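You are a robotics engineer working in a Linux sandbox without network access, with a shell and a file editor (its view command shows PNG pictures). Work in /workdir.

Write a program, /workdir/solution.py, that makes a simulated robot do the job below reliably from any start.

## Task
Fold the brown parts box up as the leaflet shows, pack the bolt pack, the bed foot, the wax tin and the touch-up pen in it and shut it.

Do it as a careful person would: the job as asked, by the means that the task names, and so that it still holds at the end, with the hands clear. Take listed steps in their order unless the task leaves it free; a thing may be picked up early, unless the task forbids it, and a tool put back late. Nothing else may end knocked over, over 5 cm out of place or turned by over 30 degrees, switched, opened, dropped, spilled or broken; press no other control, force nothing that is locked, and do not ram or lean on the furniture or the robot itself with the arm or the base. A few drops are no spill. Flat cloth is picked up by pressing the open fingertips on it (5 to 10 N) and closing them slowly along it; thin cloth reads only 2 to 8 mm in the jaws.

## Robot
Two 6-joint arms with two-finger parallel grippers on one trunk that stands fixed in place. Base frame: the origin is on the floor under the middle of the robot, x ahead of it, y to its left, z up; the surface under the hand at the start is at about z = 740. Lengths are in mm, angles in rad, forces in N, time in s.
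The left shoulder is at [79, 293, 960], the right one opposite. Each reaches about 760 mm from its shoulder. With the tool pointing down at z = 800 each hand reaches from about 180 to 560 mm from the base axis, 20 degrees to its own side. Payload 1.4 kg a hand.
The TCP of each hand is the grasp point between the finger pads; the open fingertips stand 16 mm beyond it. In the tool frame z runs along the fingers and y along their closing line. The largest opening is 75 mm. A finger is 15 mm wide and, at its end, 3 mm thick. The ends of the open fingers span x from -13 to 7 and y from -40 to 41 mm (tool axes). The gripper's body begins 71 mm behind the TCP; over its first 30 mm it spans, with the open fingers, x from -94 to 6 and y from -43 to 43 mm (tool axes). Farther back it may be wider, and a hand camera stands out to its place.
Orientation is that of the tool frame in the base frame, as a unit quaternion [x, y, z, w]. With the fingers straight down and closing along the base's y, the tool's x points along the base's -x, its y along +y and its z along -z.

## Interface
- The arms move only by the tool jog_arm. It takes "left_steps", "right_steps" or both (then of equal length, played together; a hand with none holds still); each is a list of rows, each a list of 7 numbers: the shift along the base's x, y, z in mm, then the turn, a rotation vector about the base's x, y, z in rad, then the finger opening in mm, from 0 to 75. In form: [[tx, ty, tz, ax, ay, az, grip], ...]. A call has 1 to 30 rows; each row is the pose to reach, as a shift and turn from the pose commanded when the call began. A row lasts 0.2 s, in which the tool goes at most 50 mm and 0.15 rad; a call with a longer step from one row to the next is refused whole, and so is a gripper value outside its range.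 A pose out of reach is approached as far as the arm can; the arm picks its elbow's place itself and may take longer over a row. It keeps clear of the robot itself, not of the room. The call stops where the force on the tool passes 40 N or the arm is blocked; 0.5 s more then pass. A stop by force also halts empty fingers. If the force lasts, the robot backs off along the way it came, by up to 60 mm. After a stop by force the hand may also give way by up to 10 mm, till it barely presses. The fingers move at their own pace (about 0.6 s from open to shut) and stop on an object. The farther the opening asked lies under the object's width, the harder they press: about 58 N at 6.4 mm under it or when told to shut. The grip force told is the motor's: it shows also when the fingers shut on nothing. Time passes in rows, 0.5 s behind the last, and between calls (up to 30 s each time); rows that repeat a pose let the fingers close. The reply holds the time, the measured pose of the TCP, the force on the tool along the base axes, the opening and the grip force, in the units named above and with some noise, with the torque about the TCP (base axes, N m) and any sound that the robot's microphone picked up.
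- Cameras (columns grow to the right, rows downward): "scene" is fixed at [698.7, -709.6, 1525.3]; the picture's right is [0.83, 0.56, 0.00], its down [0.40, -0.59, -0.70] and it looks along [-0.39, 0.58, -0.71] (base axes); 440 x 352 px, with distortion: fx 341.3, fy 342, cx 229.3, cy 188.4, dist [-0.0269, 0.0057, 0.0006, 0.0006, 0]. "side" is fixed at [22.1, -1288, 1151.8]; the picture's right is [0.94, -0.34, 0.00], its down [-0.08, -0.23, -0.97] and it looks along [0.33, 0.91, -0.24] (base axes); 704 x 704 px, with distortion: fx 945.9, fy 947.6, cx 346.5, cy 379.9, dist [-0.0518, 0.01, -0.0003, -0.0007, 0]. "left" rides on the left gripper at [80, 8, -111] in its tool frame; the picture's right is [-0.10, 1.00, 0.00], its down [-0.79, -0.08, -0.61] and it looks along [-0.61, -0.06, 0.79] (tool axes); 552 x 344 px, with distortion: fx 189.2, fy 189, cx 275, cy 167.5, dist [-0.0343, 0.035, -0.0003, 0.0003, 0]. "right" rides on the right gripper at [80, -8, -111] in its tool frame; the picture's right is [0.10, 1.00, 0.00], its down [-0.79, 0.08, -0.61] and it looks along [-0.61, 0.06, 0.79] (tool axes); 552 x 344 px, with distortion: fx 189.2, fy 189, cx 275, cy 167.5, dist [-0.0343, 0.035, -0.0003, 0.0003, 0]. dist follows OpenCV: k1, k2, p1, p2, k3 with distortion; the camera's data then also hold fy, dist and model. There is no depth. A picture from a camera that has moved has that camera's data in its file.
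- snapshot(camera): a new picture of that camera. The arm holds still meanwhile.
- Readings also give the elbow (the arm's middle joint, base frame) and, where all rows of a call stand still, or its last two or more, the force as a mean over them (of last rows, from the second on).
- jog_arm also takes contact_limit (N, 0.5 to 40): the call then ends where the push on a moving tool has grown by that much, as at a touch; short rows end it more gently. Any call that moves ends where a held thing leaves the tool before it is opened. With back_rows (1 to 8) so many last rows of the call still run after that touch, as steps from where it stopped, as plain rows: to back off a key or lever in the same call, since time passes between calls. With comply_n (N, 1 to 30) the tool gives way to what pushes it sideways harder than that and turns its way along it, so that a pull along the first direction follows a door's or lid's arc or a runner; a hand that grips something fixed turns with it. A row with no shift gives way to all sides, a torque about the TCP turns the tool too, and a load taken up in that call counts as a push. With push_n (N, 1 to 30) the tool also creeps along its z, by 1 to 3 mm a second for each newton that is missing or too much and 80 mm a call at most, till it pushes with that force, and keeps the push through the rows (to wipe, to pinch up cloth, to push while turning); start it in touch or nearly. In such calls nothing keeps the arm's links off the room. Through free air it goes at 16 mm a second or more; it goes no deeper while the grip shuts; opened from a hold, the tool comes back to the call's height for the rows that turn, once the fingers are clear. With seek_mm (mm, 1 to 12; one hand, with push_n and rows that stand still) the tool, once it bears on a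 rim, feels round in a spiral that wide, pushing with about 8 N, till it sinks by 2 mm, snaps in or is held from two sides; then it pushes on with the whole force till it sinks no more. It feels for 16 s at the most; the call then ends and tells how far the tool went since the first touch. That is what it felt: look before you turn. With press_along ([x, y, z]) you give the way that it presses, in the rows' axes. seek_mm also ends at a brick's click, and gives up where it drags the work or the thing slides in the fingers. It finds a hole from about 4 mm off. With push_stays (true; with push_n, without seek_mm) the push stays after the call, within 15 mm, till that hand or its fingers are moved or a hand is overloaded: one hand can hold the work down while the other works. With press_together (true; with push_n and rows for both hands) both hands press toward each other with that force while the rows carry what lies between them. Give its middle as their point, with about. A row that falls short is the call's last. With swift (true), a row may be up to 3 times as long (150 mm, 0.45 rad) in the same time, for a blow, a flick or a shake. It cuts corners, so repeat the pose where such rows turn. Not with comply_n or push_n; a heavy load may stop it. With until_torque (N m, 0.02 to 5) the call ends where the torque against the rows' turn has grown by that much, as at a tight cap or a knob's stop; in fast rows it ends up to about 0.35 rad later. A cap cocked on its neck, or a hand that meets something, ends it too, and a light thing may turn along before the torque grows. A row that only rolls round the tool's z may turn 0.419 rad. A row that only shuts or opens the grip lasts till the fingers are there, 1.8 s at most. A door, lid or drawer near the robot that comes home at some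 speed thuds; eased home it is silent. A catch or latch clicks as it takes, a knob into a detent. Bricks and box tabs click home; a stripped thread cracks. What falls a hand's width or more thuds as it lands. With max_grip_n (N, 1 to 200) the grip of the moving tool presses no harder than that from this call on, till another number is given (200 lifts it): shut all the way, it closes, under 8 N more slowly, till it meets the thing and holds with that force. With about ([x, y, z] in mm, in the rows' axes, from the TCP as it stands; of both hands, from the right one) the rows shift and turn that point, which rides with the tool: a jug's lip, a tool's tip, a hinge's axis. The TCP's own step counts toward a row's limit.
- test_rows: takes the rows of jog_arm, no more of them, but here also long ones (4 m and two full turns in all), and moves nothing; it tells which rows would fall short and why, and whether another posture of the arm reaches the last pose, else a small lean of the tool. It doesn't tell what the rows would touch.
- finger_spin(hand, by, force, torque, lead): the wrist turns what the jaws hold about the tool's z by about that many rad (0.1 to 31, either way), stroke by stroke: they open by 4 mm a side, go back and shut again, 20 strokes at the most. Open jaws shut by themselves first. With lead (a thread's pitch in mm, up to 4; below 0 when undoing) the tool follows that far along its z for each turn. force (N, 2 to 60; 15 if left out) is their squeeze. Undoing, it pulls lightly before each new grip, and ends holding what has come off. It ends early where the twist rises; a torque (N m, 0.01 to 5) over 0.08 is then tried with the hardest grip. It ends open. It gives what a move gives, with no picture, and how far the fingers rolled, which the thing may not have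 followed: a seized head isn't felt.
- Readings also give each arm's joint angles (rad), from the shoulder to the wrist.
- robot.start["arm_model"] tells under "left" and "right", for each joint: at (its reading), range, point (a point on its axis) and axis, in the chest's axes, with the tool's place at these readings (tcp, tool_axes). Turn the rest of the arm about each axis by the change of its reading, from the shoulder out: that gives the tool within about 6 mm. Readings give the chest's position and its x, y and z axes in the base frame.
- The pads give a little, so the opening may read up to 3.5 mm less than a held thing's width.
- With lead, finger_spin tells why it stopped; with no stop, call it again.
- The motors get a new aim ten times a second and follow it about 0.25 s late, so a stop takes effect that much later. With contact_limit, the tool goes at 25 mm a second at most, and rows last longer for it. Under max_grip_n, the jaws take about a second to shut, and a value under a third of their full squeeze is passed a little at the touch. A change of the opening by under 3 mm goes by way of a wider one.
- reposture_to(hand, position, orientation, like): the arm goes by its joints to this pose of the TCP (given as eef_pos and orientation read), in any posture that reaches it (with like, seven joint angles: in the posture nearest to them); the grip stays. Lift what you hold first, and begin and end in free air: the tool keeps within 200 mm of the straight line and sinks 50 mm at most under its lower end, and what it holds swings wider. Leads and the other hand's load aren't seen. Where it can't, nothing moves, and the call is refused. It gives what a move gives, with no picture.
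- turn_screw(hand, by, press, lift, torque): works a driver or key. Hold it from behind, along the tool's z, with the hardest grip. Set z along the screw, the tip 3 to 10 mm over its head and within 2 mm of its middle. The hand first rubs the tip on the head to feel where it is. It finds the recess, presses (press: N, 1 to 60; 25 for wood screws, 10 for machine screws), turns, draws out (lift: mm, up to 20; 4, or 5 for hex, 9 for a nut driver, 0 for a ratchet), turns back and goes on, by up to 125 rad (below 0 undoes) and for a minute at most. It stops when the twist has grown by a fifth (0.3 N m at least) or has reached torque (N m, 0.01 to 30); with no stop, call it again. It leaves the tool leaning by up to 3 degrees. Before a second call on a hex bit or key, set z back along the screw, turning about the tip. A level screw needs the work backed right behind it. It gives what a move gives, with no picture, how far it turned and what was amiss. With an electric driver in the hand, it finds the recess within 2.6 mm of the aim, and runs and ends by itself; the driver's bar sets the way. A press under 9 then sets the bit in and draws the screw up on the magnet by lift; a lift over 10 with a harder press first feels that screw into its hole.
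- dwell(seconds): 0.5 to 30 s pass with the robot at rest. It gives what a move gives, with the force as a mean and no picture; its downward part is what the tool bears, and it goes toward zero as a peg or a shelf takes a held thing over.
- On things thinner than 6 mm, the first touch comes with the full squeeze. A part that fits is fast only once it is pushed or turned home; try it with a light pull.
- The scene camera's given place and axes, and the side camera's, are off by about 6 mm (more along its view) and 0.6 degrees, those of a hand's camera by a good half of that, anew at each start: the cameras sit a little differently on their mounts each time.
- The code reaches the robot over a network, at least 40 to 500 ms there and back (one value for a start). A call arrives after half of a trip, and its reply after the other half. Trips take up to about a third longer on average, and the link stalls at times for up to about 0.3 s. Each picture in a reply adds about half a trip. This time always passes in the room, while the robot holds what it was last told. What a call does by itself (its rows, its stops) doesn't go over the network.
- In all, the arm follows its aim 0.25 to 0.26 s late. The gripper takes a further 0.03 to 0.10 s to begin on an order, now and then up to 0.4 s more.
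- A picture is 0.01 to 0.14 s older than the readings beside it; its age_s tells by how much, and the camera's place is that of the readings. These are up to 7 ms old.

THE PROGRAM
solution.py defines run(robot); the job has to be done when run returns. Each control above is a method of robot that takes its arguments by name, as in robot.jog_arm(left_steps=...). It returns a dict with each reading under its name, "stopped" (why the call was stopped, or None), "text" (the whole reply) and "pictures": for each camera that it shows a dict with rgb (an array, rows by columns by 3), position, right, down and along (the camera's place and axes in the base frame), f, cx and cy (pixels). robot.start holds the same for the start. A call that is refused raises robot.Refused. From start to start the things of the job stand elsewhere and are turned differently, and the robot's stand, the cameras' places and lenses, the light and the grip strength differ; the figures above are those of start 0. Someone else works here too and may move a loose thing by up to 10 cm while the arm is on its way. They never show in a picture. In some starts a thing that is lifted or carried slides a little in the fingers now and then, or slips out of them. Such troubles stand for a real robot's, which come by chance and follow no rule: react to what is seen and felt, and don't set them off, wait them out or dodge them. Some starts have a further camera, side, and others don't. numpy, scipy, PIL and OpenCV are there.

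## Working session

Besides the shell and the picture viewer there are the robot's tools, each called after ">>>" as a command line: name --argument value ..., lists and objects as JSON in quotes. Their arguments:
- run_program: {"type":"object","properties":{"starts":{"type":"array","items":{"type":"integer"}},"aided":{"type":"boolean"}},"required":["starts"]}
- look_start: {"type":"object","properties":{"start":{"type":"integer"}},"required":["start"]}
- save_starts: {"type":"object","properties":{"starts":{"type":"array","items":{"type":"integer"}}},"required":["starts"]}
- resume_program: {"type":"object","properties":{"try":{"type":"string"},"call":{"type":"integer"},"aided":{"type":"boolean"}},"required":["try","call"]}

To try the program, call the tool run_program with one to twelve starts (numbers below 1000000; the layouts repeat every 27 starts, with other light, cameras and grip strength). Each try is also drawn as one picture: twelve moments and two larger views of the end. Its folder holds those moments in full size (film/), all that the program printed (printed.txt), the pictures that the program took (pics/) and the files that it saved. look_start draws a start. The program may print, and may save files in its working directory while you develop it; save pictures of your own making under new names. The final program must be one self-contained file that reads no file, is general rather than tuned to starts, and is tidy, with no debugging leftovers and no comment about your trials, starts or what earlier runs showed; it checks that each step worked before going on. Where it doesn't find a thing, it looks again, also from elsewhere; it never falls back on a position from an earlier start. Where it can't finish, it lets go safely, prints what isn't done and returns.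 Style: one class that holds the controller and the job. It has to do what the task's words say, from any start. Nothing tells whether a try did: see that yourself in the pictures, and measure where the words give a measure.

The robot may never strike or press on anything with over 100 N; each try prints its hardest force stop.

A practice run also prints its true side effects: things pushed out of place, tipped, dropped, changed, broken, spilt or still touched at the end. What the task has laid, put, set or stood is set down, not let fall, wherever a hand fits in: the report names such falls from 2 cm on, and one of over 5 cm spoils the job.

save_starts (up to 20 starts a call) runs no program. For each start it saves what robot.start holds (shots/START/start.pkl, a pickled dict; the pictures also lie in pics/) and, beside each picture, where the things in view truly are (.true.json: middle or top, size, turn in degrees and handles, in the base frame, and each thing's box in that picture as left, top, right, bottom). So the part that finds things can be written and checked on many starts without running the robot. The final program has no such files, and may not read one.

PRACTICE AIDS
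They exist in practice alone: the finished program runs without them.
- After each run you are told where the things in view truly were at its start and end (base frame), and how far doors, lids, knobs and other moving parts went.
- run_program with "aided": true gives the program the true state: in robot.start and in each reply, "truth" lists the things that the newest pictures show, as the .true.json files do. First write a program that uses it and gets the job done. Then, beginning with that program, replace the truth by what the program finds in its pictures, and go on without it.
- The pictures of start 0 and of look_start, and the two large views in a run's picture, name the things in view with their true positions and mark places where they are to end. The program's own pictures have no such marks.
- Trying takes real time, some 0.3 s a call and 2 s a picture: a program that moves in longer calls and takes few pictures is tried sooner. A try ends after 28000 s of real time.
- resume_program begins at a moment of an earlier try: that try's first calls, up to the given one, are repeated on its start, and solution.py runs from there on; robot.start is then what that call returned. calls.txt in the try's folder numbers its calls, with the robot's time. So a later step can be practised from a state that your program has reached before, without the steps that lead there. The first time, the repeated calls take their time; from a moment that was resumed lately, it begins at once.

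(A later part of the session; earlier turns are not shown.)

View /workdir/runs/089_start306/film.png

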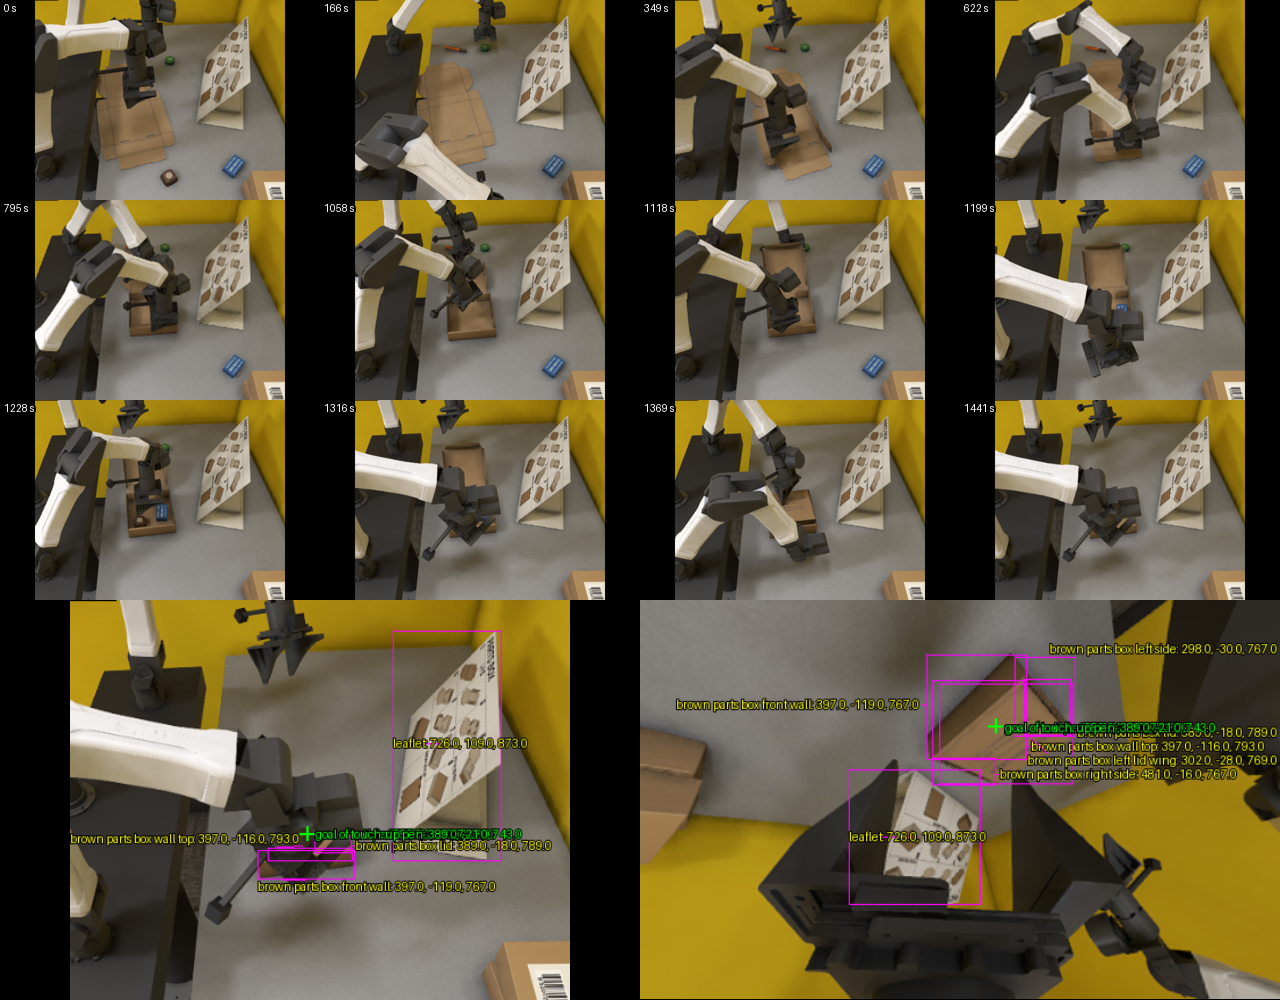

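```bash
cd /workdir; sed -n 1,620p solution.py
```

```text
import os
os.environ["OMP_NUM_THREADS"] = os.environ["OPENBLAS_NUM_THREADS"] = "1"
import re
from contextlib import contextmanager, suppress
from copy import copy
from itertools import islice, product, takewhile

import numpy as np
import cv2
from scipy.spatial.transform import Rotation as Rot
from scipy.optimize import least_squares

cv2.setNumThreads(1)

HANDS = ("left", "right")
X, Y, Z = np.eye(3)
TABLE = 740.0
PRESS = 18.0  # N that pin the card to the table
SET = 0.59  # the share of a bend that a crease keeps
HOLD = 20.0  # s for which a crease is held bent so that it sets
CREASE, EAR = 340.0, 100.0  # N mm that bend a long crease, and that of an ear
TURNS = sorted(((a, b, c, np.linalg.norm([a, b, c / 3])) for a, b, c in
                product(range(-48, 49, 12), range(-48, 49, 12), range(-180, 180, 20))), key=lambda turn: turn[3])


def unit(v):
    v = np.asarray(v, float)
    return v / np.linalg.norm(v, axis=-1, keepdims=True)


def rotv(v):
    """Matrix of a rotation vector."""
    return cv2.Rodrigues(np.asarray(v, float))[0]


def rot(axis, degrees):
    return rotv(np.asarray(axis, float) * np.radians(degrees))


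def logr(R):
    return Rot.from_matrix(R).as_rotvec()


def frame(R=np.eye(3), p=(0, 0, 0)):
    T = np.eye(4)
    T[:3, :3], T[:3, 3] = R, p
    return T


def inv(T):
    return frame(T[:3, :3].T, -T[:3, :3].T @ T[:3, 3])


def apply(T, P):
    return np.asarray(P, float) @ T[:3, :3].T + T[:3, 3]


def about(point, axis, degrees):
    R = rot(axis, degrees)
    return frame(R, np.asarray(point, float) - R @ point)


def blend(A, B, s):
    return frame(rotv(s * logr(B[:3, :3] @ A[:3, :3].T)) @ A[:3, :3], (1 - s) * A[:3, 3] + s * B[:3, 3])


def wrap(a):
    return (a + np.pi) % (2 * np.pi) - np.pi


def sind(a):
    return np.sin(np.radians(a))


def cosd(a):
    return np.cos(np.radians(a))


def tool(z, x, at, point=(0, 0, 16)):
    """Tool pose with the fingers along z, the camera towards x and a point of the tool at a place."""
    z = unit(z)
    x = unit(np.asarray(x, float) - z * (z @ x))
    R = np.c_[x, np.cross(z, x), z]
    return frame(R, np.asarray(at, float) - R @ point)


def tip_at(R, place):
    return frame(R, place - 16 * R[:, 2])


def proper(T):
    """The same tool pose with right-handed axes; the gripper is its own mirror image."""
    return T if np.linalg.det(T) > 0 else T * (1, -1, 1, 1)


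def shifted(T, by):
    return frame(p=by) @ T


def skimming(T):
    """The pose to vet in place of one at the very end of a hand's reach, where it needs less room than elsewhere."""
    return shifted(T, (11 * Z - 9 * T[:3, 2] * (1, 1, 0)) * (T[2, 2] > -0.7))


def level(T):
    """Only that part of a move which slides along the table."""
    return frame(rotv(logr(T[:3, :3]) * Z), T[:3, 3] * (1, 1, 0))


def withdrawn(T, by):
    return shifted(T, -by * T[:3, 2])


def twisted(T, twist):
    """T shifted (mm) and turned (degrees) about its own origin, along the base's axes."""
    return frame(rotv(np.radians(twist[3:6])) @ T[:3, :3], T[:3, 3] + twist[:3])


def twist_to(A, B):
    return np.r_[B[:3, 3] - A[:3, 3], np.degrees(logr(B[:3, :3] @ A[:3, :3].T))]


def hand_balls(opening):
    """Spheres (x, y, z, radius) that fill the gripper and its camera, in the tool's frame."""
    finger = [(3, 2, 13, 3), (-5, 2, 13, 3), (2, 3, 3, 4), (-12, 3, 3, 4), (1, 4, -9, 5), (-11, 4, -9, 5),
              (-22, 4, -9, 5), (0, 6, -22, 7), (-16, 6, -22, 7), (-31, 6, -22, 7), (-3, 9, -37, 10),
              (-22, 9, -37, 10), (-42, 9, -37, 10), (-6, 13, -56, 14), (-32, 13, -56, 14),
              (-58, 13, -56, 14), (-83, 13, -61, 14)]
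    balls = [(x, s * (y + opening / 2), z, r) for s in (1, -1) for x, y, z, r in finger]
    balls += [(x, y, -76, 17) for x in (-8, -44, -80) for y in (-30, 0, 30)]
    balls += [(-44, 0, z, 31) for z in (-105, -135, -165, -190)]
    balls += [(-82, 0, -97, 18), (10, 0, -122, 10), (35, 0, -122, 10), (60, 0, -122, 12), (88, 0, -120, 25)]
    return np.array(balls, float)


class Arm:
    """Kinematics, springiness and bulk of one arm, in the base frame."""
    USED = [0, 1, 3, 4, 5, 6]
    LEVEL = np.array([0, 0, np.pi / 2, 0, np.pi / 2, 0])
    STIFF = np.array([80, 80, 80, 10, 10, 10]) * 1e3

    def __init__(self, model, chest):
        self.q0 = np.array(model["at"])[self.USED]
        self.range = np.array(model["range"])[self.USED]
        self.point = np.array(model["point"])[self.USED] + chest
        self.axis = unit(np.array(model["axis"])[self.USED])
        axes = Rot.from_matrix(np.array(model["tool_axes"]).T).as_matrix()
        self.tool0 = frame(axes, np.array(model["tcp"]) + chest)
        self.point, self.axis, self.tool0 = self.chain(self.LEVEL)
        self.q0 = self.LEVEL
        self.point[4, 2] = self.point[5, 2]

    def chain(self, q):
        """Joint points, joint axes and the tool's pose at these joint angles."""
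        R, t, points, axes = np.eye(3), np.zeros(3), [], []
        for p, a, d in zip(self.point, self.axis, q - self.q0):
            points.append(R @ p + t)
            axes.append(R @ a)
            R = R @ rotv(a * d)
            t = points[-1] - R @ p
        return np.array(points), np.array(axes), frame(R, t) @ self.tool0

    def jacobian(self, q, point):
        points, axes, _ = self.chain(q)
        return np.vstack([np.cross(axes, point - points).T, axes.T])

    def solve(self, T):
        """Joint angles for a pose, and the least room (rad) that they leave to the joints' ends."""
        P, A, T = self.point, self.axis, proper(T)
        w = apply(T @ inv(self.tool0), P[4]) - P[0]
        azimuth = np.arctan2(w[1], w[0])
        M = rotv(-azimuth * Z) @ T[:3, :3] @ self.tool0[:3, :3].T
        pitch, swing = np.arctan2(-M[2, 0], M[0, 0]), np.arcsin(np.clip(M[1, 0], -1, 1))
        roll = np.arctan2(-M[1, 2], M[1, 1])
        link = P[4, 0] - P[3, 0]
        out = np.hypot(w[0], w[1]) - link * np.cos(pitch) - (P[1, 0] - P[0, 0])
        up = w[2] + P[0, 2] - P[1, 2] + link * np.sin(pitch)
        a, b, c = P[2, 2] - P[1, 2], np.linalg.norm(P[3] - P[2]), np.hypot(out, up)
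        cosine = (c * c - a * a - b * b) / (2 * a * b)
        bend = np.arccos(np.clip(cosine, -1, 0.99))
        q2 = np.arctan2(out, up) - np.arctan2(b * np.sin(bend), a + b * np.cos(bend))
        q3 = bend + np.arctan2(P[3, 2] - P[2, 2], P[3, 0] - P[2, 0])
        q = np.array([azimuth * A[0, 2], q2, q3, wrap(pitch - q2 - q3 + np.pi / 2),
                      np.pi / 2 + swing * A[4, 2], roll * A[5, 0]])
        room = min(np.min(q - self.range[:, 0]), np.min(self.range[:, 1] - q), (a + b - c) / 100)
        return q, room

    def within_reach(self, T):
        """A pose drawn back as far as it has to be for the joints to stay off their ends."""
        q, room = self.solve(T)
        return T if room > 0.015 else self.chain(np.clip(q, *(self.range + (0.015, -0.015)).T))[2]

    def loaded(self, T, point, force, moment=(0, 0, 0)):
        """The pose to command so that the tool rests at T while a point of it pushes (N) and twists (N mm)."""
        q = self.solve(T)[0]
        J = self.jacobian(q, apply(T, point))
        return self.chain(q + J.T @ np.r_[force, moment] / self.STIFF)[2] @ inv(self.chain(q)[2]) @ T

    def flaws(self, T):
        """The twist of the tool for one spread of each flaw: joint zeros, sag, the arm's seat, the tool's seat."""
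        T = proper(T)
        q = self.solve(T)[0]
        P, A, _ = self.chain(q)
        J = self.jacobian(q, T[:3, 3]) * np.repeat([np.pi / 180, 1], 3)[:, None]
        sag = [np.cross(A[j], (P[j + 1:5] - P[j]).sum(0))[2] / 1000 for j in (1, 2, 3)]
        seat = np.kron(np.diag([1.5, 0.3]), T[:3, :3])
        return np.c_[J * (1.2, 1.2, 1.2, 2.5, 2.5, 2.5), J[:, 1:4] * sag, 4 * np.eye(6, 3), seat]

    def balls(self, T, opening):
        """Spheres (x, y, z, radius) that fill the arm and its hand at a pose."""
        P, A, _ = self.chain(self.solve(T)[0])
        hand = hand_balls(opening)
        links = [[*(P[1] + s * (P[2] - P[1])), 42] for s in np.linspace(0.6, 1, 3)]
        links += [[*(P[2] + s * (P[3] - P[2])), 42] for s in np.linspace(0.15, 1, 7)]
        links += [[*(P[4] + 66 * A[4] * self.axis[4, 2]), 47]]
        return np.vstack([np.c_[apply(T, hand[:, :3]), hand[:, 3]], links])


def winding_way(first, last, clear):
    """Grow trees of clear moves from two postures; if they meet, yield the postures of a way between the two."""
    chance, trees = np.random.default_rng(0), [[[first]], [[last]]]

    def grow(tree, target, steps):
        branch = tree[np.argmin(np.linalg.norm([(way[-1] - target) * (2, 2, 2, 1, 1, 0.5) for way in tree], axis=1))]
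        for q in np.linspace(branch[-1], target, int(abs(target - branch[-1]).max() / 0.17) + 2)[1:steps + 1]:
            if not clear(branch[-1], q):
                break
            branch = branch + [q]
            tree.append(branch)
        return branch
    for turn in range(2500):
        target = first + chance.random() * (last - first) + chance.normal(size=6) * (0.5, 0.5, 0.5, 0.7, 0.7, 1)
        own = grow(trees[turn % 2], target, 3)
        met = grow(trees[1 - turn % 2], own[-1], 99)
        if np.allclose(own[-1], met[-1]):
            ahead, stops = (own + met[-2::-1])[::-1 if turn % 2 else 1], []
            while len(ahead) > 1:
                ahead = ahead[next((k for k in range(len(ahead) - 1, 1, -1) if clear(ahead[0], ahead[k])), 1):]
                stops.append(ahead[0])
            yield stops[:-1]


def gap(a, b):
    """Clearance between two sets of spheres."""
    return np.min(np.linalg.norm(a[:, None, :3] - b[None, :, :3], axis=2) - a[:, None, 3] - b[None, :, 3])


def lowest(balls):
    """How high the lowest of some spheres is over the table."""
    return np.min(balls[:, 2] - balls[:, 3]) - TABLE


def other_hand(h):
    return HANDS[h == "left"]


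def nudged(T, step):
    """T moved in its own frame by a turn (degrees) and a shift (mm)."""
    return T @ frame(rotv(np.radians(step[:3])), step[3:6])


def along_line(corners, step):
    """Points spread over a chain of edges, and the direction of the edge at each."""
    points, ways = [], []
    for a, b in zip(corners, corners[1:]):
        count = int(round(np.linalg.norm(b - a) / step))
        points += [a + (b - a) * (i + 0.5) / count for i in range(count)]
        ways += [unit(b - a)] * count
    return np.reshape(points, (-1, 3)), np.reshape(ways, (-1, 3))


class View:
    """A picture together with its camera."""

    def __init__(self, picture):
        self.rgb = cv2.GaussianBlur(np.asarray(picture["rgb"], np.float32), (0, 0), 0.7)
        self.log = np.log(self.rgb + 6)
        warmth = self.log[..., 0] - self.log[..., 2]
        self.traits = np.dstack([np.clip(np.minimum(warmth, 2 - warmth), 0, 0.8), self.log.mean(2)])
        self.hidden = np.zeros(warmth.shape, np.uint8)
        self.camera = self.tool = self.flaws = self.white = None
        axes = np.array([picture["right"], picture["down"], picture["along"]]).T
        self.pose = frame(Rot.from_matrix(axes).as_matrix(), picture["position"])
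        self.focal = np.array([picture["f"], picture.get("fy", picture["f"])])
        self.centre = np.array([picture["cx"], picture["cy"]])
        self.dist = np.array(picture.get("dist", [0] * 5), float)

    def project(self, points, pose=None):
        p = apply(inv(self.pose if pose is None else pose), points)
        depth = np.maximum(p[..., 2], 1e-3)
        x, y = np.clip(p[..., 0] / depth, -5, 5), np.clip(p[..., 1] / depth, -5, 5)
        k1, k2, p1, p2, k3 = self.dist
        r = x * x + y * y
        radial = 1 + r * (k1 + r * (k2 + r * k3))
        return self.centre + self.focal * np.stack([x * radial + 2 * p1 * x * y + p2 * (r + 2 * x * x),
                                                    y * radial + p1 * (r + 2 * y * y) + 2 * p2 * x * y], -1)

    def rays(self, pixels):
        flat = (np.reshape(pixels, (-1, 1, 2)) - self.centre) / self.focal
        flat = cv2.undistortPoints(flat, np.eye(3), self.dist)[:, 0]
        return np.c_[flat, np.ones(len(flat))] @ self.pose[:3, :3].T

    def on_level(self, pixels, z):
        """Where the rays of these pixels meet a level plane."""
        rays = self.rays(pixels)
        return self.pose[:3, 3] + rays * (z - self.pose[2, 3]) / np.minimum(rays[:, 2:], -1e-3)

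    def shows(self, pixels, margin=3):
        return ((pixels >= margin) & (pixels < np.array(self.rgb.shape[1::-1]) - 1 - margin)).all(-1)

    @staticmethod
    def sample(image, pixels):
        pixels = np.clip(pixels, -1e3, 1e4).astype(np.float32)
        return cv2.remap(image, pixels[..., 0], pixels[..., 1], cv2.INTER_LINEAR, borderMode=cv2.BORDER_REPLICATE)

    def hide_balls(self, balls):
        depth = apply(inv(self.pose), balls[:, :3])[:, 2]
        balls, depth = balls[depth > 40], depth[depth > 40]
        for pixel, radius in zip(self.project(balls[:, :3]), self.focal[0] * (balls[:, 3] + 8) / depth + 3):
            if abs(pixel).max() < 2000:
                cv2.circle(self.hidden, tuple(int(c) for c in pixel), int(radius), 255, -1)

    def hide_fingers(self, mount, opening):
        mask = np.zeros_like(self.hidden)
        body = [(7, y, z) for y in (-58, 58) for z in (-62, -100)] + [(-60, y, -110) for y in (-60, 60)]
        cv2.fillConvexPoly(mask, cv2.convexHull(self.project(np.array(body), mount).astype(np.int32)), 255)
        for side in (1, -1):
            root = (np.array([(-40, 0, -70), (6, 26, -72), (6, 28, -57)]) + (0, opening / 2, 0)) * (1, side, 1)
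            outline = self.project(np.vstack([finger_outline(side, opening), root]), mount)
            cv2.fillPoly(mask, [outline.round().astype(np.int32)], 255)
        self.hidden |= cv2.dilate(mask, np.ones((9, 9), np.uint8))

    def across(self, points, ways, inner, reach, pose=None):
        """Lines of pixels across edges, from the side of the inner points outwards: pixels, normals, offsets."""
        pixels = self.project(points, pose)
        normals = unit(self.project(points + ways, pose) - pixels + 1e-9)[:, ::-1] * (1, -1)
        normals *= np.where(((self.project(inner, pose) - pixels) * normals).sum(1) > 0, -1, 1)[:, None]
        offsets = np.arange(-reach, reach + 0.01, 0.25)
        return pixels[:, None] + offsets[:, None] * normals[:, None], normals, offsets


def finger_outline(side, opening):
    """The edge of a finger as its own hand's camera sees it, in the tool's frame."""
    corners = [(6, 24.7, -52), (6, 9.6, -16), (6, 6.7, -6), (6, 3, 15.6), (6, 0, 15.6), (-3, 0, 15.6),
               (-10.3, 0, 8), (-18.3, 0, -2), (-37.4, 0, -32)]
    return (np.array(corners) + (0, opening / 2, 0)) * (1, side, 1)


def camera_mount(view, nominal, opening):
    """The hand camera's true pose in the tool's frame, from where the fingers show in its picture."""
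    parts = [along_line(finger_outline(side, opening), 1.5) for side in (1, -1)]
    points, ways = (np.vstack(both) for both in zip(*parts))
    side = np.sign(points[:, 1:2])
    inner = points + np.where(points[:, :1] > 5.9, -side * Y - 0.3 * Z, side * Y)
    step = np.zeros(6)
    for reach in (12, 7, 4, 3, 3):
        lines, normals, _ = view.across(points, ways, inner, reach, nudged(nominal, step))
        profile = view.sample(view.rgb, lines).mean(2)
        rise = profile[:, 8:] - profile[:, :-8]
        found, ok = lines[np.arange(len(lines)), rise.argmax(1) + 4], rise.max(1) > 14

        def misfit(step):
            off = ((view.project(points, nudged(nominal, step)) - found) * normals).sum(1)[ok]
            return np.r_[soften(off, max(0.5, reach / 6)), step / [0.2, 0.2, 0.2, 2, 2, 3.6]]
        step = least_squares(misfit, step).x
    return nudged(nominal, step)


def soften(misfit, scale):
    """Residuals whose squares grow ever more slowly beyond a scale."""
    return np.sign(misfit) * scale * np.sqrt(np.log1p((misfit / scale) ** 2))


def mirrored(outline):
    return [(-x, y) for x, y in outline[::-1]]


def whole(half):
    return half + mirrored(half)


def blank_panels():
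    """Each panel of the flat blank: the panel it hangs on, a point of its crease, the way it points, its outline.

    The origin is the middle of the base, x runs across the blank and y towards the lid.
    """
    panels = {
        "base": (None, (0, 0), Y, whole([(91.5, -96.5), (91.5, 96.7)])),
        "front": ("base", (0, -96.5), -Y, whole([(93, -147.4), (93, -96.5)])),
        "top": ("front", (0, -147.4), -Y, whole([(89.5, -154.3), (89.5, -147.4)])),
        "inner": ("top", (0, -154.3), -Y, whole([(86.5, -201.7), (89.5, -154.3)])),
        "back": ("base", (0, 96.7), Y, whole([(91.5, 96.7), (91.5, 147.6)])),
        "lid": ("back", (0, 147.6), Y, whole([(87, 147.6), (87, 330.7)])),
        "flap": ("lid", (0, 330.7), Y, whole([(82, 330.7), (71.5, 372.7)])),
    }
    for s, mark in ((1, "+"), (-1, "-")):
        for name, parent, (x, y), way, outline in (
                ("side", "base", (91.5, 0), s * X, [(91.5, -93.2), (143, -93.2), (143, 93.2), (91.5, 93.2)]),
                ("front ear", "side" + mark, (118, -93.2), -Y,
                 [(95, -151.8), (132, -151.8), (141.5, -133), (141.5, -93.2), (95, -93.2)]),
                ("back ear", "side" + mark, (118, 93.2), Y,
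                 [(95, 93.2), (141.5, 93.2), (141.5, 131), (132, 150.4), (95, 150.4)]),
                ("wing", "lid", (87, 240), s * X,
                 [(87, 153), (104, 161.5), (118, 177), (130.5, 199), (130.5, 307), (87, 323)])):
            panels[name + mark] = (parent, (s * x, y), way, outline if s > 0 else mirrored(outline))
    return {name: (parent, np.array([*point, 1.5]), way, np.array(outline, float))
            for name, (parent, point, way, outline) in panels.items()}


PANELS = blank_panels()
WIDTH = {name: np.max((outline - point[:2]) @ way[:2]) for name, (_, point, way, outline) in PANELS.items()}
WORK = {"side+": (405, -90, 15, 440, 60, 0), "side-": (405, -90, 15, 440, 105), "front": (395, -15, 0, 440, 65),
        "lid": (400, -175, 0, 520, 70), "back": (385, -25, 0, 490, 70)}
PLACES = {"wing-": (12, -15, 40), "wing+": (-12, 15, -40), "front ear+": (4,), "front ear-": (-4,), "inner": (0,),
          "front": (20, 0, 45)}
HANDLES = {"side+": "front ear+", "side-": "front ear-", "inner": "side+"}
TILTS = [(25, -55), (35, -55), (15, -55), (25, -45), (35, -45), (15, -45), (45, -50), (8, -45)]
LINKED = {**{name: [name, ear] for name, ear in HANDLES.items()}, "back": ["back", "lid"],
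          **dict.fromkeys(("front", "top"), ["front", "top", "inner"])}
LANDING = {"inner": -45}
TRAY = {"side+": 89, "side-": 89, "front ear+": 90, "front ear-": 90, "front": 89.5, "top": 88, "inner": 92}
CURLS = [{"front": front, "top": top, "inner": inner} for front in range(26, 91, 8)
         for top, inner in ((44, 6), (56, 10), (56, 30), (60, 55), (76, 16), (96, 22), (96, 50))]
STOPS = {"back": 91, "lid": 93, "front": 92}
WALL = ("front", "top", "inner", "front ear+", "front ear-")


def fold(pose, angles):
    """For each panel, the map from its place in the flat blank to its place in the room."""
    maps = {None: pose}
    for name, (parent, point, way, _) in PANELS.items():
        angle = angles.get(name, 0)
        maps[name] = maps[parent] @ about(point, (way[1], -way[0], 0), angle) if angle else maps[parent]
    return maps


def panel_gap(balls, T, name):
    """Clearance between spheres and a panel that lies at T."""
    p = apply(inv(T), balls[:, :3])
    a = PANELS[name][3]
    edge, d = np.roll(a, -1, 0) - a, p[:, None, :2] - a
    along = np.clip((d * edge).sum(2) / (edge * edge).sum(1), 0, 1)
    aside = np.linalg.norm(d - along[..., None] * edge, axis=2).min(1)
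    inside = (edge[:, 0] * d[..., 1] > edge[:, 1] * d[..., 0]).all(1)
    return np.hypot(np.where(inside, 0, aside), p[:, 2] - 1.5) - 1.5 - balls[:, 3]


def box_distance(beyond):
    """Signed distances from a block, given how far the points lie beyond its faces along each axis."""
    return np.linalg.norm(np.maximum(beyond, 0), axis=1) + np.minimum(beyond.max(1), 0)


def stand_gap(balls):
    """Clearance between spheres and the robot's own stand."""
    return np.min(box_distance(balls[:, [0, 2]] - (156, 864)) - balls[:, 3])


def panel_hits(T, name, origin, targets):
    """Where, as a share of the way to each target, the rays from an origin pass through a panel; inf if they miss."""
    o, p = apply(inv(T), origin), apply(inv(T), targets)
    share = (1.5 - o[2]) / (p[:, 2] - o[2] + 1e-9)
    a = PANELS[name][3]
    edge, d = np.roll(a, -1, 0) - a, (o[:2] + share[:, None] * (p[:, :2] - o[:2]))[:, None] - a
    inside = (edge[:, 0] * d[..., 1] >= edge[:, 1] * d[..., 0]).all(1)
    return np.where(inside & (share > 0), share, np.inf)


def rim_points():
    """Points along the edges of all panels, each crease taken once: the panel, the place, the edge's direction."""
    rims = []
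    for index, (parent, _, _, outline) in enumerate(PANELS.values()):
        points, ways = along_line(np.c_[np.vstack([outline, outline[:1]]), np.full(len(outline) + 1, 1.5)], 9)
        if parent:
            keep = np.isinf(panel_hits(np.eye(4), parent, 1e5 * Z, points + 0.5 * np.cross(ways, Z)))
            points, ways = points[keep], ways[keep]
        rims.append((np.full(len(points), index), points, ways))
    return [np.concatenate(part) for part in zip(*rims)]


RIM_PANEL, RIM, RIM_WAY = rim_points()
RIM_OUT = np.cross(RIM_WAY, Z)


def placed(maps, panel, points):
    """Points of the flat blank, each on its panel (by number), in the room."""
    T = np.array([maps[name] for name in PANELS])[panel]
    return np.einsum("nij,nj->ni", T[:, :3, :3], points) + T[:, :3, 3]


def card_edges(view, camera, maps, reach):
    """Look for the edges of the card near where a guess puts them, up to reach (mm) away.

    Gives the number of each point of RIM that is in sight, its place on the blank, the pixel where it was found,
    the edge's normal in the picture and a weight, which is negative where nothing was found.
    """
    eye = camera[:3, 3]
    middle = placed(maps, RIM_PANEL, RIM)
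    way = placed(maps, RIM_PANEL, RIM + RIM_WAY) - middle
    out = placed(maps, RIM_PANEL, RIM + RIM_OUT) - middle
    up = placed(maps, RIM_PANEL, RIM + Z) - middle
    pixel = np.linalg.norm(middle - eye, axis=1, keepdims=True) / view.focal[0]
    aside = unit(np.cross(way, middle - eye))
    aside *= np.where((aside * out).sum(1, keepdims=True) < 0, -1, 1)
    face = np.where((aside * up).sum(1, keepdims=True) < 0, -1.5, 1.5)
    corner = middle + face * up

    def first_hit(targets, skip_own):
        return np.min([np.where(skip_own & (RIM_PANEL == i), np.inf, panel_hits(maps[name], name, eye, targets))
                       for i, name in enumerate(PANELS)], 0)
    outer = np.minimum(first_hit(corner + (2 * pixel + 1) * aside, False),
                       first_hit(corner + (3 * pixel + 4) * aside, False))
    seen = (first_hit(middle - out, True) > 0.995) & (outer > 0.96)
    rim = np.isinf(outer)
    seen &= rim | (abs((aside * out).sum(1)) > 0.2)
    flat = RIM + np.where(rim[:, None], face, 0) * Z
    points = np.where(rim[:, None], corner, middle)
    pixels = view.project(points, camera)
    seen &= view.shows(pixels, 5) & (view.sample(view.hidden, pixels[None])[0] == 0)
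    index = np.flatnonzero(seen)
    if not len(index):
        return index, flat[index], pixels[index], pixels[index], np.zeros(0)
    span = np.clip(reach[index, None] / pixel[index], 2, 26)
    lines, normals, offsets = view.across(points[index], way[index], (points - aside)[index], span.max() + 2, camera)
    sideways = 1.5 * normals[:, None, ::-1] * (1, -1)
    profile = np.mean([view.sample(view.traits, lines + k * sideways) for k in (-1, 0, 1)], 0)
    before, at, after = profile[:, :-12], profile[:, 6:-6], profile[:, 12:]
    lines, offsets = lines[:, 6:-6], offsets[6:-6]
    browner = (before - after)[..., 0] / 0.12
    valley = (np.minimum(before, after) - at)[..., 1]
    shade = (abs(before - after)[..., 1] / 0.06 + np.maximum(valley, 0) / 0.02) * (browner < 2)
    score = np.where(rim[index, None], browner, shade) * (abs(offsets) <= span) * (view.sample(view.hidden, lines) == 0)
    best = (score / (1 + (offsets / span) ** 2)).argmax(1)
    rows = np.arange(len(index))
    found = (score[rows, best] > 1) & (abs(offsets[best]) < span[:, 0] - 0.2)
    return index, flat[index], lines[rows, best], normals, np.where(found, 1, -1) * np.where(rim[index], 1, 0.5)


def box_gap(balls, maps):
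    return min(panel_gap(balls, maps[name], name).min() for name in PANELS)


def table_grid(cell, height=0):
    """A grid of points over all of the table that could be in reach."""
    return np.stack(np.meshgrid(np.arange(0, 950, cell), np.arange(-850, 850, cell), [TABLE + height],
                                indexing="ij"), -1)[:, :, 0]


def seen_at(view, image, points):
    """The values of an image of a view at points of the room, and which of these are in sight."""
    pixels = view.project(points)
    return view.sample(image, pixels), view.shows(pixels) & (view.sample(view.hidden, pixels) == 0)


def find_leaflet(views):
    """The pose of the leaflet's face: x along its foot, y up the sheet, z towards the reader."""
    drawings = [(-151, 214), (-55, 217), (50, 223), (155, 226), (-151, 140), (-50, 134), (42, 131), (151, 140),
                (-120, 50), (-90, 50), (99, 60), (99, 30)]
    paper = [(-185, 45), (-20, 45), (30, 45), (175, 45), (20, 280), (150, 280), (-110, 185), (-5, 185),
             (85, 185), (-115, 105), (-10, 105), (190, 95)]
    pattern = np.r_[-np.ones(len(drawings)), np.ones(len(paper))]
    points = np.c_[drawings + paper, 0 * pattern]
    feet = table_grid(12)[37:, 35:-25].reshape(-1, 3)
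    best = (-np.inf, None)
    for yaw in range(-40, 41, 5):
        R, score = rot(Z, yaw - 90) @ rot(X, 60), 0
        for view in views:
            blue, seen = seen_at(view, view.log[..., 2], feet[:, None] + points @ R.T)
            seen &= (unit(view.pose[:3, 3] - feet) @ R[:, 2] > 0.2)[:, None]
            a, b = (seen * (v - ((seen * v).sum(1) / (seen.sum(1) + 1e-6))[:, None]) for v in (blue, pattern))
            match = (a * b).sum(1) / np.sqrt(((a * a).sum(1) + 0.3) * ((b * b).sum(1) + 3))
            score = score + seen.sum(1) * (np.maximum(match, 0) ** 3 - 0.1)
        if score.max() > best[0]:
            best = score.max(), frame(R, feet[score.argmax()])
    return best[1]


def table_colour(views):
    """The bare table's colour (logarithms) in pictures of one camera."""
    grid = table_grid(10)[35:65, 30:-40]
    colours = np.vstack([colour[seen] for colour, seen in (seen_at(view, view.log, grid) for view in views)])
    if len(colours) < 50:
        return np.full(3, 4.9)
    warmth = colours[:, 0] - colours[:, 2]
    return np.median(colours[warmth <= np.percentile(warmth, 35)], 0)


def table_bounds(views):
    """The x of the table's near edge and the y of the wall at its left end."""
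    grid, dark, yellow = table_grid(5), 0, 0
    for view in views:
        colour, seen = seen_at(view, view.log - view.white, grid)
        wall = colour[..., 1] - colour[..., 2] > 0.9
        card = ~wall & (colour[..., 0] - colour[..., 2] > 0.4)
        dark = dark + seen * ~card * np.where(wall | (colour[..., 1] < -0.6), 1.0, -1.0)
        yellow = yellow + seen * np.where(wall, 1.0, -1.0)
    edge = np.cumsum(dark[:110, 70:250].sum(1) + 0.01).argmax()
    wall = np.cumsum(yellow[70:150, 210:].sum(0) - 0.01).argmin() + 210
    return grid[edge, 0, 0] + 3, grid[0, wall, 1] + 3


def ring(radius, height, corner=0):
    """Points round a circle, or round a square with rounded corners."""
    ways = np.array([(cosd(a), sind(a)) for a in np.arange(7.5, 360, 15)])
    return np.c_[radius * ways + corner * np.sign(ways), np.full(len(ways), height)]


PACK, FOOT, TIN, PEN = "bolt pack", "bed foot", "wax tin", "touch-up pen"
SHAPES = {
    PACK: np.array(list(product((-37.5, 0, 37.5), (-22.5, 0, 22.5), (0, 22)))),
    FOOT: np.vstack([ring(10, 0, 16), ring(8, 21, 12)]),
    TIN: np.vstack([ring(25, 0), ring(26, 20)]),
    PEN: np.array([(x, y, z + 8.5) for x in (-60, -30, 0, 22, 60) for y, z, _ in ring(8.5, 0)[::3]]),
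}
SYMMETRY = {PEN: 180, PACK: 180, FOOT: 90, TIN: 30}
LAYOUT = {PACK: (48, 0, 90), FOOT: (-46, -33, 0), TIN: (-46, 36, 0), PEN: (3, 0, 90)}
SLACK = {PEN: 30, PACK: 30, FOOT: 6, TIN: 2}
BREADTH = {PEN: 17, PACK: 45, FOOT: 52, TIN: 52}


def item_balls(name, T):
```

>>> run_program --starts '[310,312,313,314,315,317,318,319,320,321,322,323]'

```text
start 310: the program ran to its end; ended at 1778 s after 1070 calls; force stops 0; side effects: none; picture: runs/090_start310/film.png
truly, at the start (base frame, mm): brown parts box middle [497.0, -41.0, 741.0], turned -26.0 degrees; bolt pack middle [521.0, -368.0, 751.0], turned -1.0 degrees; brown parts box inside top [498.0, -39.0, 743.0], turned -26.0 degrees; bed foot middle [401.0, -446.0, 751.0], turned -60.0 degrees; wax tin middle [371.0, 194.0, 750.0], turned -58.0 degrees; touch-up pen middle [371.0, 299.0, 749.0], turned 131.0 degrees; brown parts box left side middle [392.0, 11.0, 741.0], turned to 0.0 degrees (shut 90.0, open 0.0); brown parts box left back ear middle [446.0, 120.0, 741.0], turned to 0.0 degrees (shut 90.0, open 0.0); brown parts box left front ear middle [338.0, -99.0, 741.0], turned to -0.0 degrees (shut 90.0, open 0.0); brown parts box left lid wing middle [508.0, 224.0, 741.0], turned to 0.0 degrees (shut 90.0, open 0.0); brown parts box back wall middle [551.0, 69.0, 741.0], turned to -0.0 degrees (shut 90.0, open 0.0); brown parts box front wall middle [443.0, -150.0, 741.0], turned to -0.0 degrees (shut 90.0, open 0.0); brown parts box wall top middle [430.0, -176.0, 741.0], turned to -0.0 degrees (shut 90.0, open 0.0); brown parts box inner wall middle [417.0, -202.0, 741.0], turned to 0.0 degrees (shut 90.0, open 0.0); brown parts box lid middle [603.0, 174.0, 741.0], turned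 to 0.0 degrees (shut 90.0, open 0.0)
truly, at the end (base frame, mm): brown parts box middle [396.0, -16.0, 741.0], turned 4.0 degrees; brown parts box wall top middle [403.0, -109.0, 793.0], turned to 78.1 degrees (shut 90.0, open 0.0); brown parts box front wall middle [403.0, -112.0, 767.0], turned to 89.6 degrees (shut 90.0, open 0.0); brown parts box inner wall middle [402.0, -105.0, 769.0], turned to 100.9 degrees (shut 90.0, open 0.0); brown parts box back wall middle [389.0, 80.0, 767.0], turned to 90.5 degrees (shut 90.0, open 0.0); brown parts box lid middle [396.0, -11.0, 789.0], turned to 91.6 degrees (shut 90.0, open 0.0); brown parts box left lid wing middle [308.0, -20.0, 769.0], turned to 88.0 degrees (shut 90.0, open 0.0); brown parts box left side middle [305.0, -22.0, 767.0], turned to 89.5 degrees (shut 90.0, open 0.0); brown parts box right side middle [488.0, -9.0, 767.0], turned to 89.5 degrees (shut 90.0, open 0.0)
truly, parts that move: brown parts box left side turns from 90 (shut) to 0 (open) degrees: 0 at the start, -0.3 to 147.3 on the way, 89.5 at the end; brown parts box left back ear turns from 90 (shut) to 0 (open) degrees: 0 at the start, -27.6 to 150.2 on the way, 90 at the end; brown parts box left front ear turns from 90 (shut) to 0 (open) degrees: -0 at the start, -27.9 to 137.7 on the way, 89.6 at the end; brown parts box left lid wing turns from 90 (shut) to 0 (open) degrees: 0 at the start, 0 to 143.5 on the way, 88 at the end; brown parts box back wall turns from 90 (shut) to 0 (open) degrees: -0 at the start, -2.7 to 90.6 on the way, 90.5 at the end; brown parts box front wall turns from 90 (shut) to 0 (open) degrees: -0 at the start, -3 to 90.5 on the way, 89.6 at the end; brown parts box wall top turns from 90 (shut) to 0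 (open) degrees: -0 at the start, -0 to 96.9 on the way, 78.1 at the end; brown parts box inner wall turns from 90 (shut) to 0 (open) degrees: 0 at the start, 0 to 109.9 on the way, 100.9 at the end
Trouble in putting the bolt pack aside: an item slipped from the fingers.
Trouble in locking the inner wall: the inner wall did not go down.
Trouble in locking the inner wall: the box is no longer where it was.
Trouble in locking the inner wall: the inner wall did not go down.

start 312: the program ran to its end; ended at 1585 s after 862 calls; force stops 0; side effects: none; picture: runs/090_start312/film.png
truly, at the start (base frame, mm): brown parts box middle [464.0, -139.0, 741.0], turned -4.0 degrees; bolt pack middle [629.0, -333.0, 751.0], turned -19.0 degrees; brown parts box inside top [464.0, -137.0, 743.0], turned -4.0 degrees; bed foot middle [448.0, -510.0, 751.0], turned 169.0 degrees; wax tin middle [312.0, 259.0, 750.0], turned -12.0 degrees; touch-up pen middle [438.0, 349.0, 749.0], turned 116.0 degrees; brown parts box left back ear middle [356.0, -9.0, 741.0], turned to 0.0 degrees (shut 90.0, open 0.0); brown parts box left front ear middle [338.0, -252.0, 741.0], turned to -0.0 degrees (shut 90.0, open 0.0); brown parts box left lid wing middle [375.0, 111.0, 741.0], turned to 0.0 degrees (shut 90.0, open 0.0); brown parts box left side middle [347.0, -130.0, 741.0], turned to 0.0 degrees (shut 90.0, open 0.0); brown parts box front wall middle [454.0, -261.0, 741.0], turned to -0.0 degrees (shut 90.0, open 0.0); brown parts box wall top middle [452.0, -290.0, 741.0], turned to -0.0 degrees (shut 90.0, open 0.0); brown parts box inner wall middle [450.0, -318.0, 741.0], turned to 0.0 degrees (shut 90.0, open 0.0); brown parts box back wall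 middle [473.0, -17.0, 741.0], turned to -0.0 degrees (shut 90.0, open 0.0); brown parts box lid middle [482.0, 100.0, 741.0], turned to 0.0 degrees (shut 90.0, open 0.0); brown parts box right front ear middle [571.0, -270.0, 741.0], turned to -0.0 degrees (shut 90.0, open 0.0)
truly, at the end (base frame, mm): brown parts box middle [387.0, -3.0, 741.0], turned 4.0 degrees; brown parts box wall top middle [392.0, -96.0, 793.0], turned to 79.1 degrees (shut 90.0, open 0.0); brown parts box front wall middle [393.0, -99.0, 767.0], turned to 89.6 degrees (shut 90.0, open 0.0); brown parts box inner wall middle [392.0, -92.0, 769.0], turned to 100.0 degrees (shut 90.0, open 0.0); brown parts box back wall middle [381.0, 94.0, 767.0], turned to 90.5 degrees (shut 90.0, open 0.0); brown parts box lid middle [386.0, 2.0, 789.0], turned to 91.6 degrees (shut 90.0, open 0.0); brown parts box left lid wing middle [299.0, -6.0, 769.0], turned to 88.0 degrees (shut 90.0, open 0.0); brown parts box left side middle [295.0, -8.0, 767.0], turned to 89.5 degrees (shut 90.0, open 0.0); brown parts box right lid wing middle [474.0, 5.0, 769.0], turned to 88.0 degrees (shut 90.0, open 0.0); brown parts box right side middle [478.0, 3.0, 767.0], turned to 89.5 degrees (shut 90.0, open 0.0)
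truly, parts that move: brown parts box left back ear turns from 90 (shut) to 0 (open) degrees: 0 at the start, -22.4 to 149.3 on the way, 90 at the end; brown parts box left front ear turns from 90 (shut) to 0 (open) degrees: -0 at the start, -25 to 137.5 on the way, 89.6 at the end; brown parts box left lid wing turns from 90 (shut) to 0 (open) degrees: 0 at the start, 0 to 142.8 on the way, 88 at the end; brown parts box left side turns from 90 (shut) to 0 (open) degrees: 0 at the start, -0.2 to 145.6 on the way, 89.5 at the end; brown parts box front wall turns from 90 (shut) to 0 (open) degrees: -0 at the start, -18.2 to 90.5 on the way, 89.6 at the end; brown parts box wall top turns from 90 (shut) to 0 (open) degrees: -0 at the start, -0 to 97.5 on the way, 79.1 at the end; brown parts box inner wall turns from 90 (shut) to 0 (open) degrees: 0 at the start, 0 to 111.3 on the way, 100 at the end; brown parts box back wall turns from 90 (shut) to 0 (open) degrees: -0 at the start, -2.9 to 90.5 on the way, 90.5 at the end
Trouble in putting the wax tin aside: an item slipped from the fingers.

start 313: the program ran to its end; ended at 1609 s after 932 calls; force stops 0; side effects: none; picture: runs/090_start313/film.png
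truly, at the start (base frame, mm): brown parts box middle [439.0, -171.0, 741.0], turned 33.0 degrees; bolt pack middle [529.0, -482.0, 751.0], turned 102.0 degrees; brown parts box inside top [438.0, -170.0, 743.0], turned 33.0 degrees; bed foot middle [314.0, -519.0, 751.0], turned 11.0 degrees; wax tin middle [417.0, 379.0, 750.0], turned -57.0 degrees; touch-up pen middle [365.0, 296.0, 749.0], turned 105.0 degrees; brown parts box lid middle [309.0, 29.0, 741.0], turned to 0.0 degrees (shut 90.0, open 0.0); brown parts box left side middle [340.0, -235.0, 741.0], turned to 0.0 degrees (shut 90.0, open 0.0); brown parts box lid flap middle [248.0, 124.0, 741.0], turned to 0.0 degrees (shut 90.0, open 0.0); brown parts box left lid wing middle [217.0, -26.0, 741.0], turned to 0.0 degrees (shut 90.0, open 0.0); brown parts box left back ear middle [274.0, -133.0, 741.0], turned to 0.0 degrees (shut 90.0, open 0.0); brown parts box right lid wing middle [397.0, 91.0, 741.0], turned to 0.0 degrees (shut 90.0, open 0.0); brown parts box back wall middle [372.0, -69.0, 741.0], turned to -0.0 degrees (shut 90.0, open 0.0); brown parts box left front ear middle [407.0, -338.0, 741.0], turned to -0.0 degrees (shut 90.0, open 0.0); brown parts box front wall middle [505.0, -274.0, 741.0], turned to -0.0 degrees (shut 90.0, open 0.0); brown parts box right back ear middle [471.0, -6.0, 741.0], turned to 0.0 degrees (shut 90.0, open 0.0)
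truly, at the end (base frame, mm): brown parts box middle [390.0, -20.0, 741.0], turned 4.0 degrees; brown parts box wall top middle [397.0, -113.0, 793.0], turned to 79.1 degrees (shut 90.0, open 0.0); brown parts box front wall middle [397.0, -117.0, 767.0], turned to 89.6 degrees (shut 90.0, open 0.0); brown parts box inner wall middle [397.0, -110.0, 769.0], turned to 100.0 degrees (shut 90.0, open 0.0); brown parts box back wall middle [384.0, 76.0, 767.0], turned to 90.5 degrees (shut 90.0, open 0.0); brown parts box lid middle [390.0, -16.0, 789.0], turned to 91.6 degrees (shut 90.0, open 0.0); brown parts box left lid wing middle [303.0, -24.0, 769.0], turned to 88.0 degrees (shut 90.0, open 0.0); brown parts box left side middle [299.0, -27.0, 767.0], turned to 89.5 degrees (shut 90.0, open 0.0); brown parts box right side middle [482.0, -14.0, 767.0], turned to 89.5 degrees (shut 90.0, open 0.0); leaflet middle [773.0, -135.0, 873.0], turned -84.0 degrees
truly, parts that move: brown parts box lid turns from 90 (shut) to 0 (open) degrees: 0 at the start, -4.7 to 91.6 on the way, 91.6 at the end; brown parts box left side turns from 90 (shut) to 0 (open) degrees: 0 at the start, -0.1 to 146.6 on the way, 89.5 at the end; brown parts box lid flap turns from 90 (shut) to 0 (open) degrees: 0 at the start, 0 to 143.9 on the way, 88.7 at the end; brown parts box left lid wing turns from 90 (shut) to 0 (open) degrees: 0 at the start, 0 to 144.7 on the way, 88 at the end; brown parts box left back ear turns from 90 (shut) to 0 (open) degrees: 0 at the start, -25.3 to 150.2 on the way, 90 at the end; brown parts box right lid wing turns from 90 (shut) to 0 (open) degrees: 0 at the start, 0 to 144.8 on the way, 87.5 at the end; brown parts box back wall turns from 90 (shut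) to 0 (open) degrees: -0 at the start, -2.9 to 90.5 on the way, 90.5 at the end; brown parts box left front ear turns from 90 (shut) to 0 (open) degrees: -0 at the start, -26.9 to 137.4 on the way, 89.6 at the end
Trouble in packing the touch-up pen: the touch-up pen has moved.
Trouble in packing the touch-up pen: the touch-up pen has moved.

start 314: the program ran to its end; ended at 1716 s after 974 calls; force stops 0; side effects: none; picture: runs/090_start314/film.png
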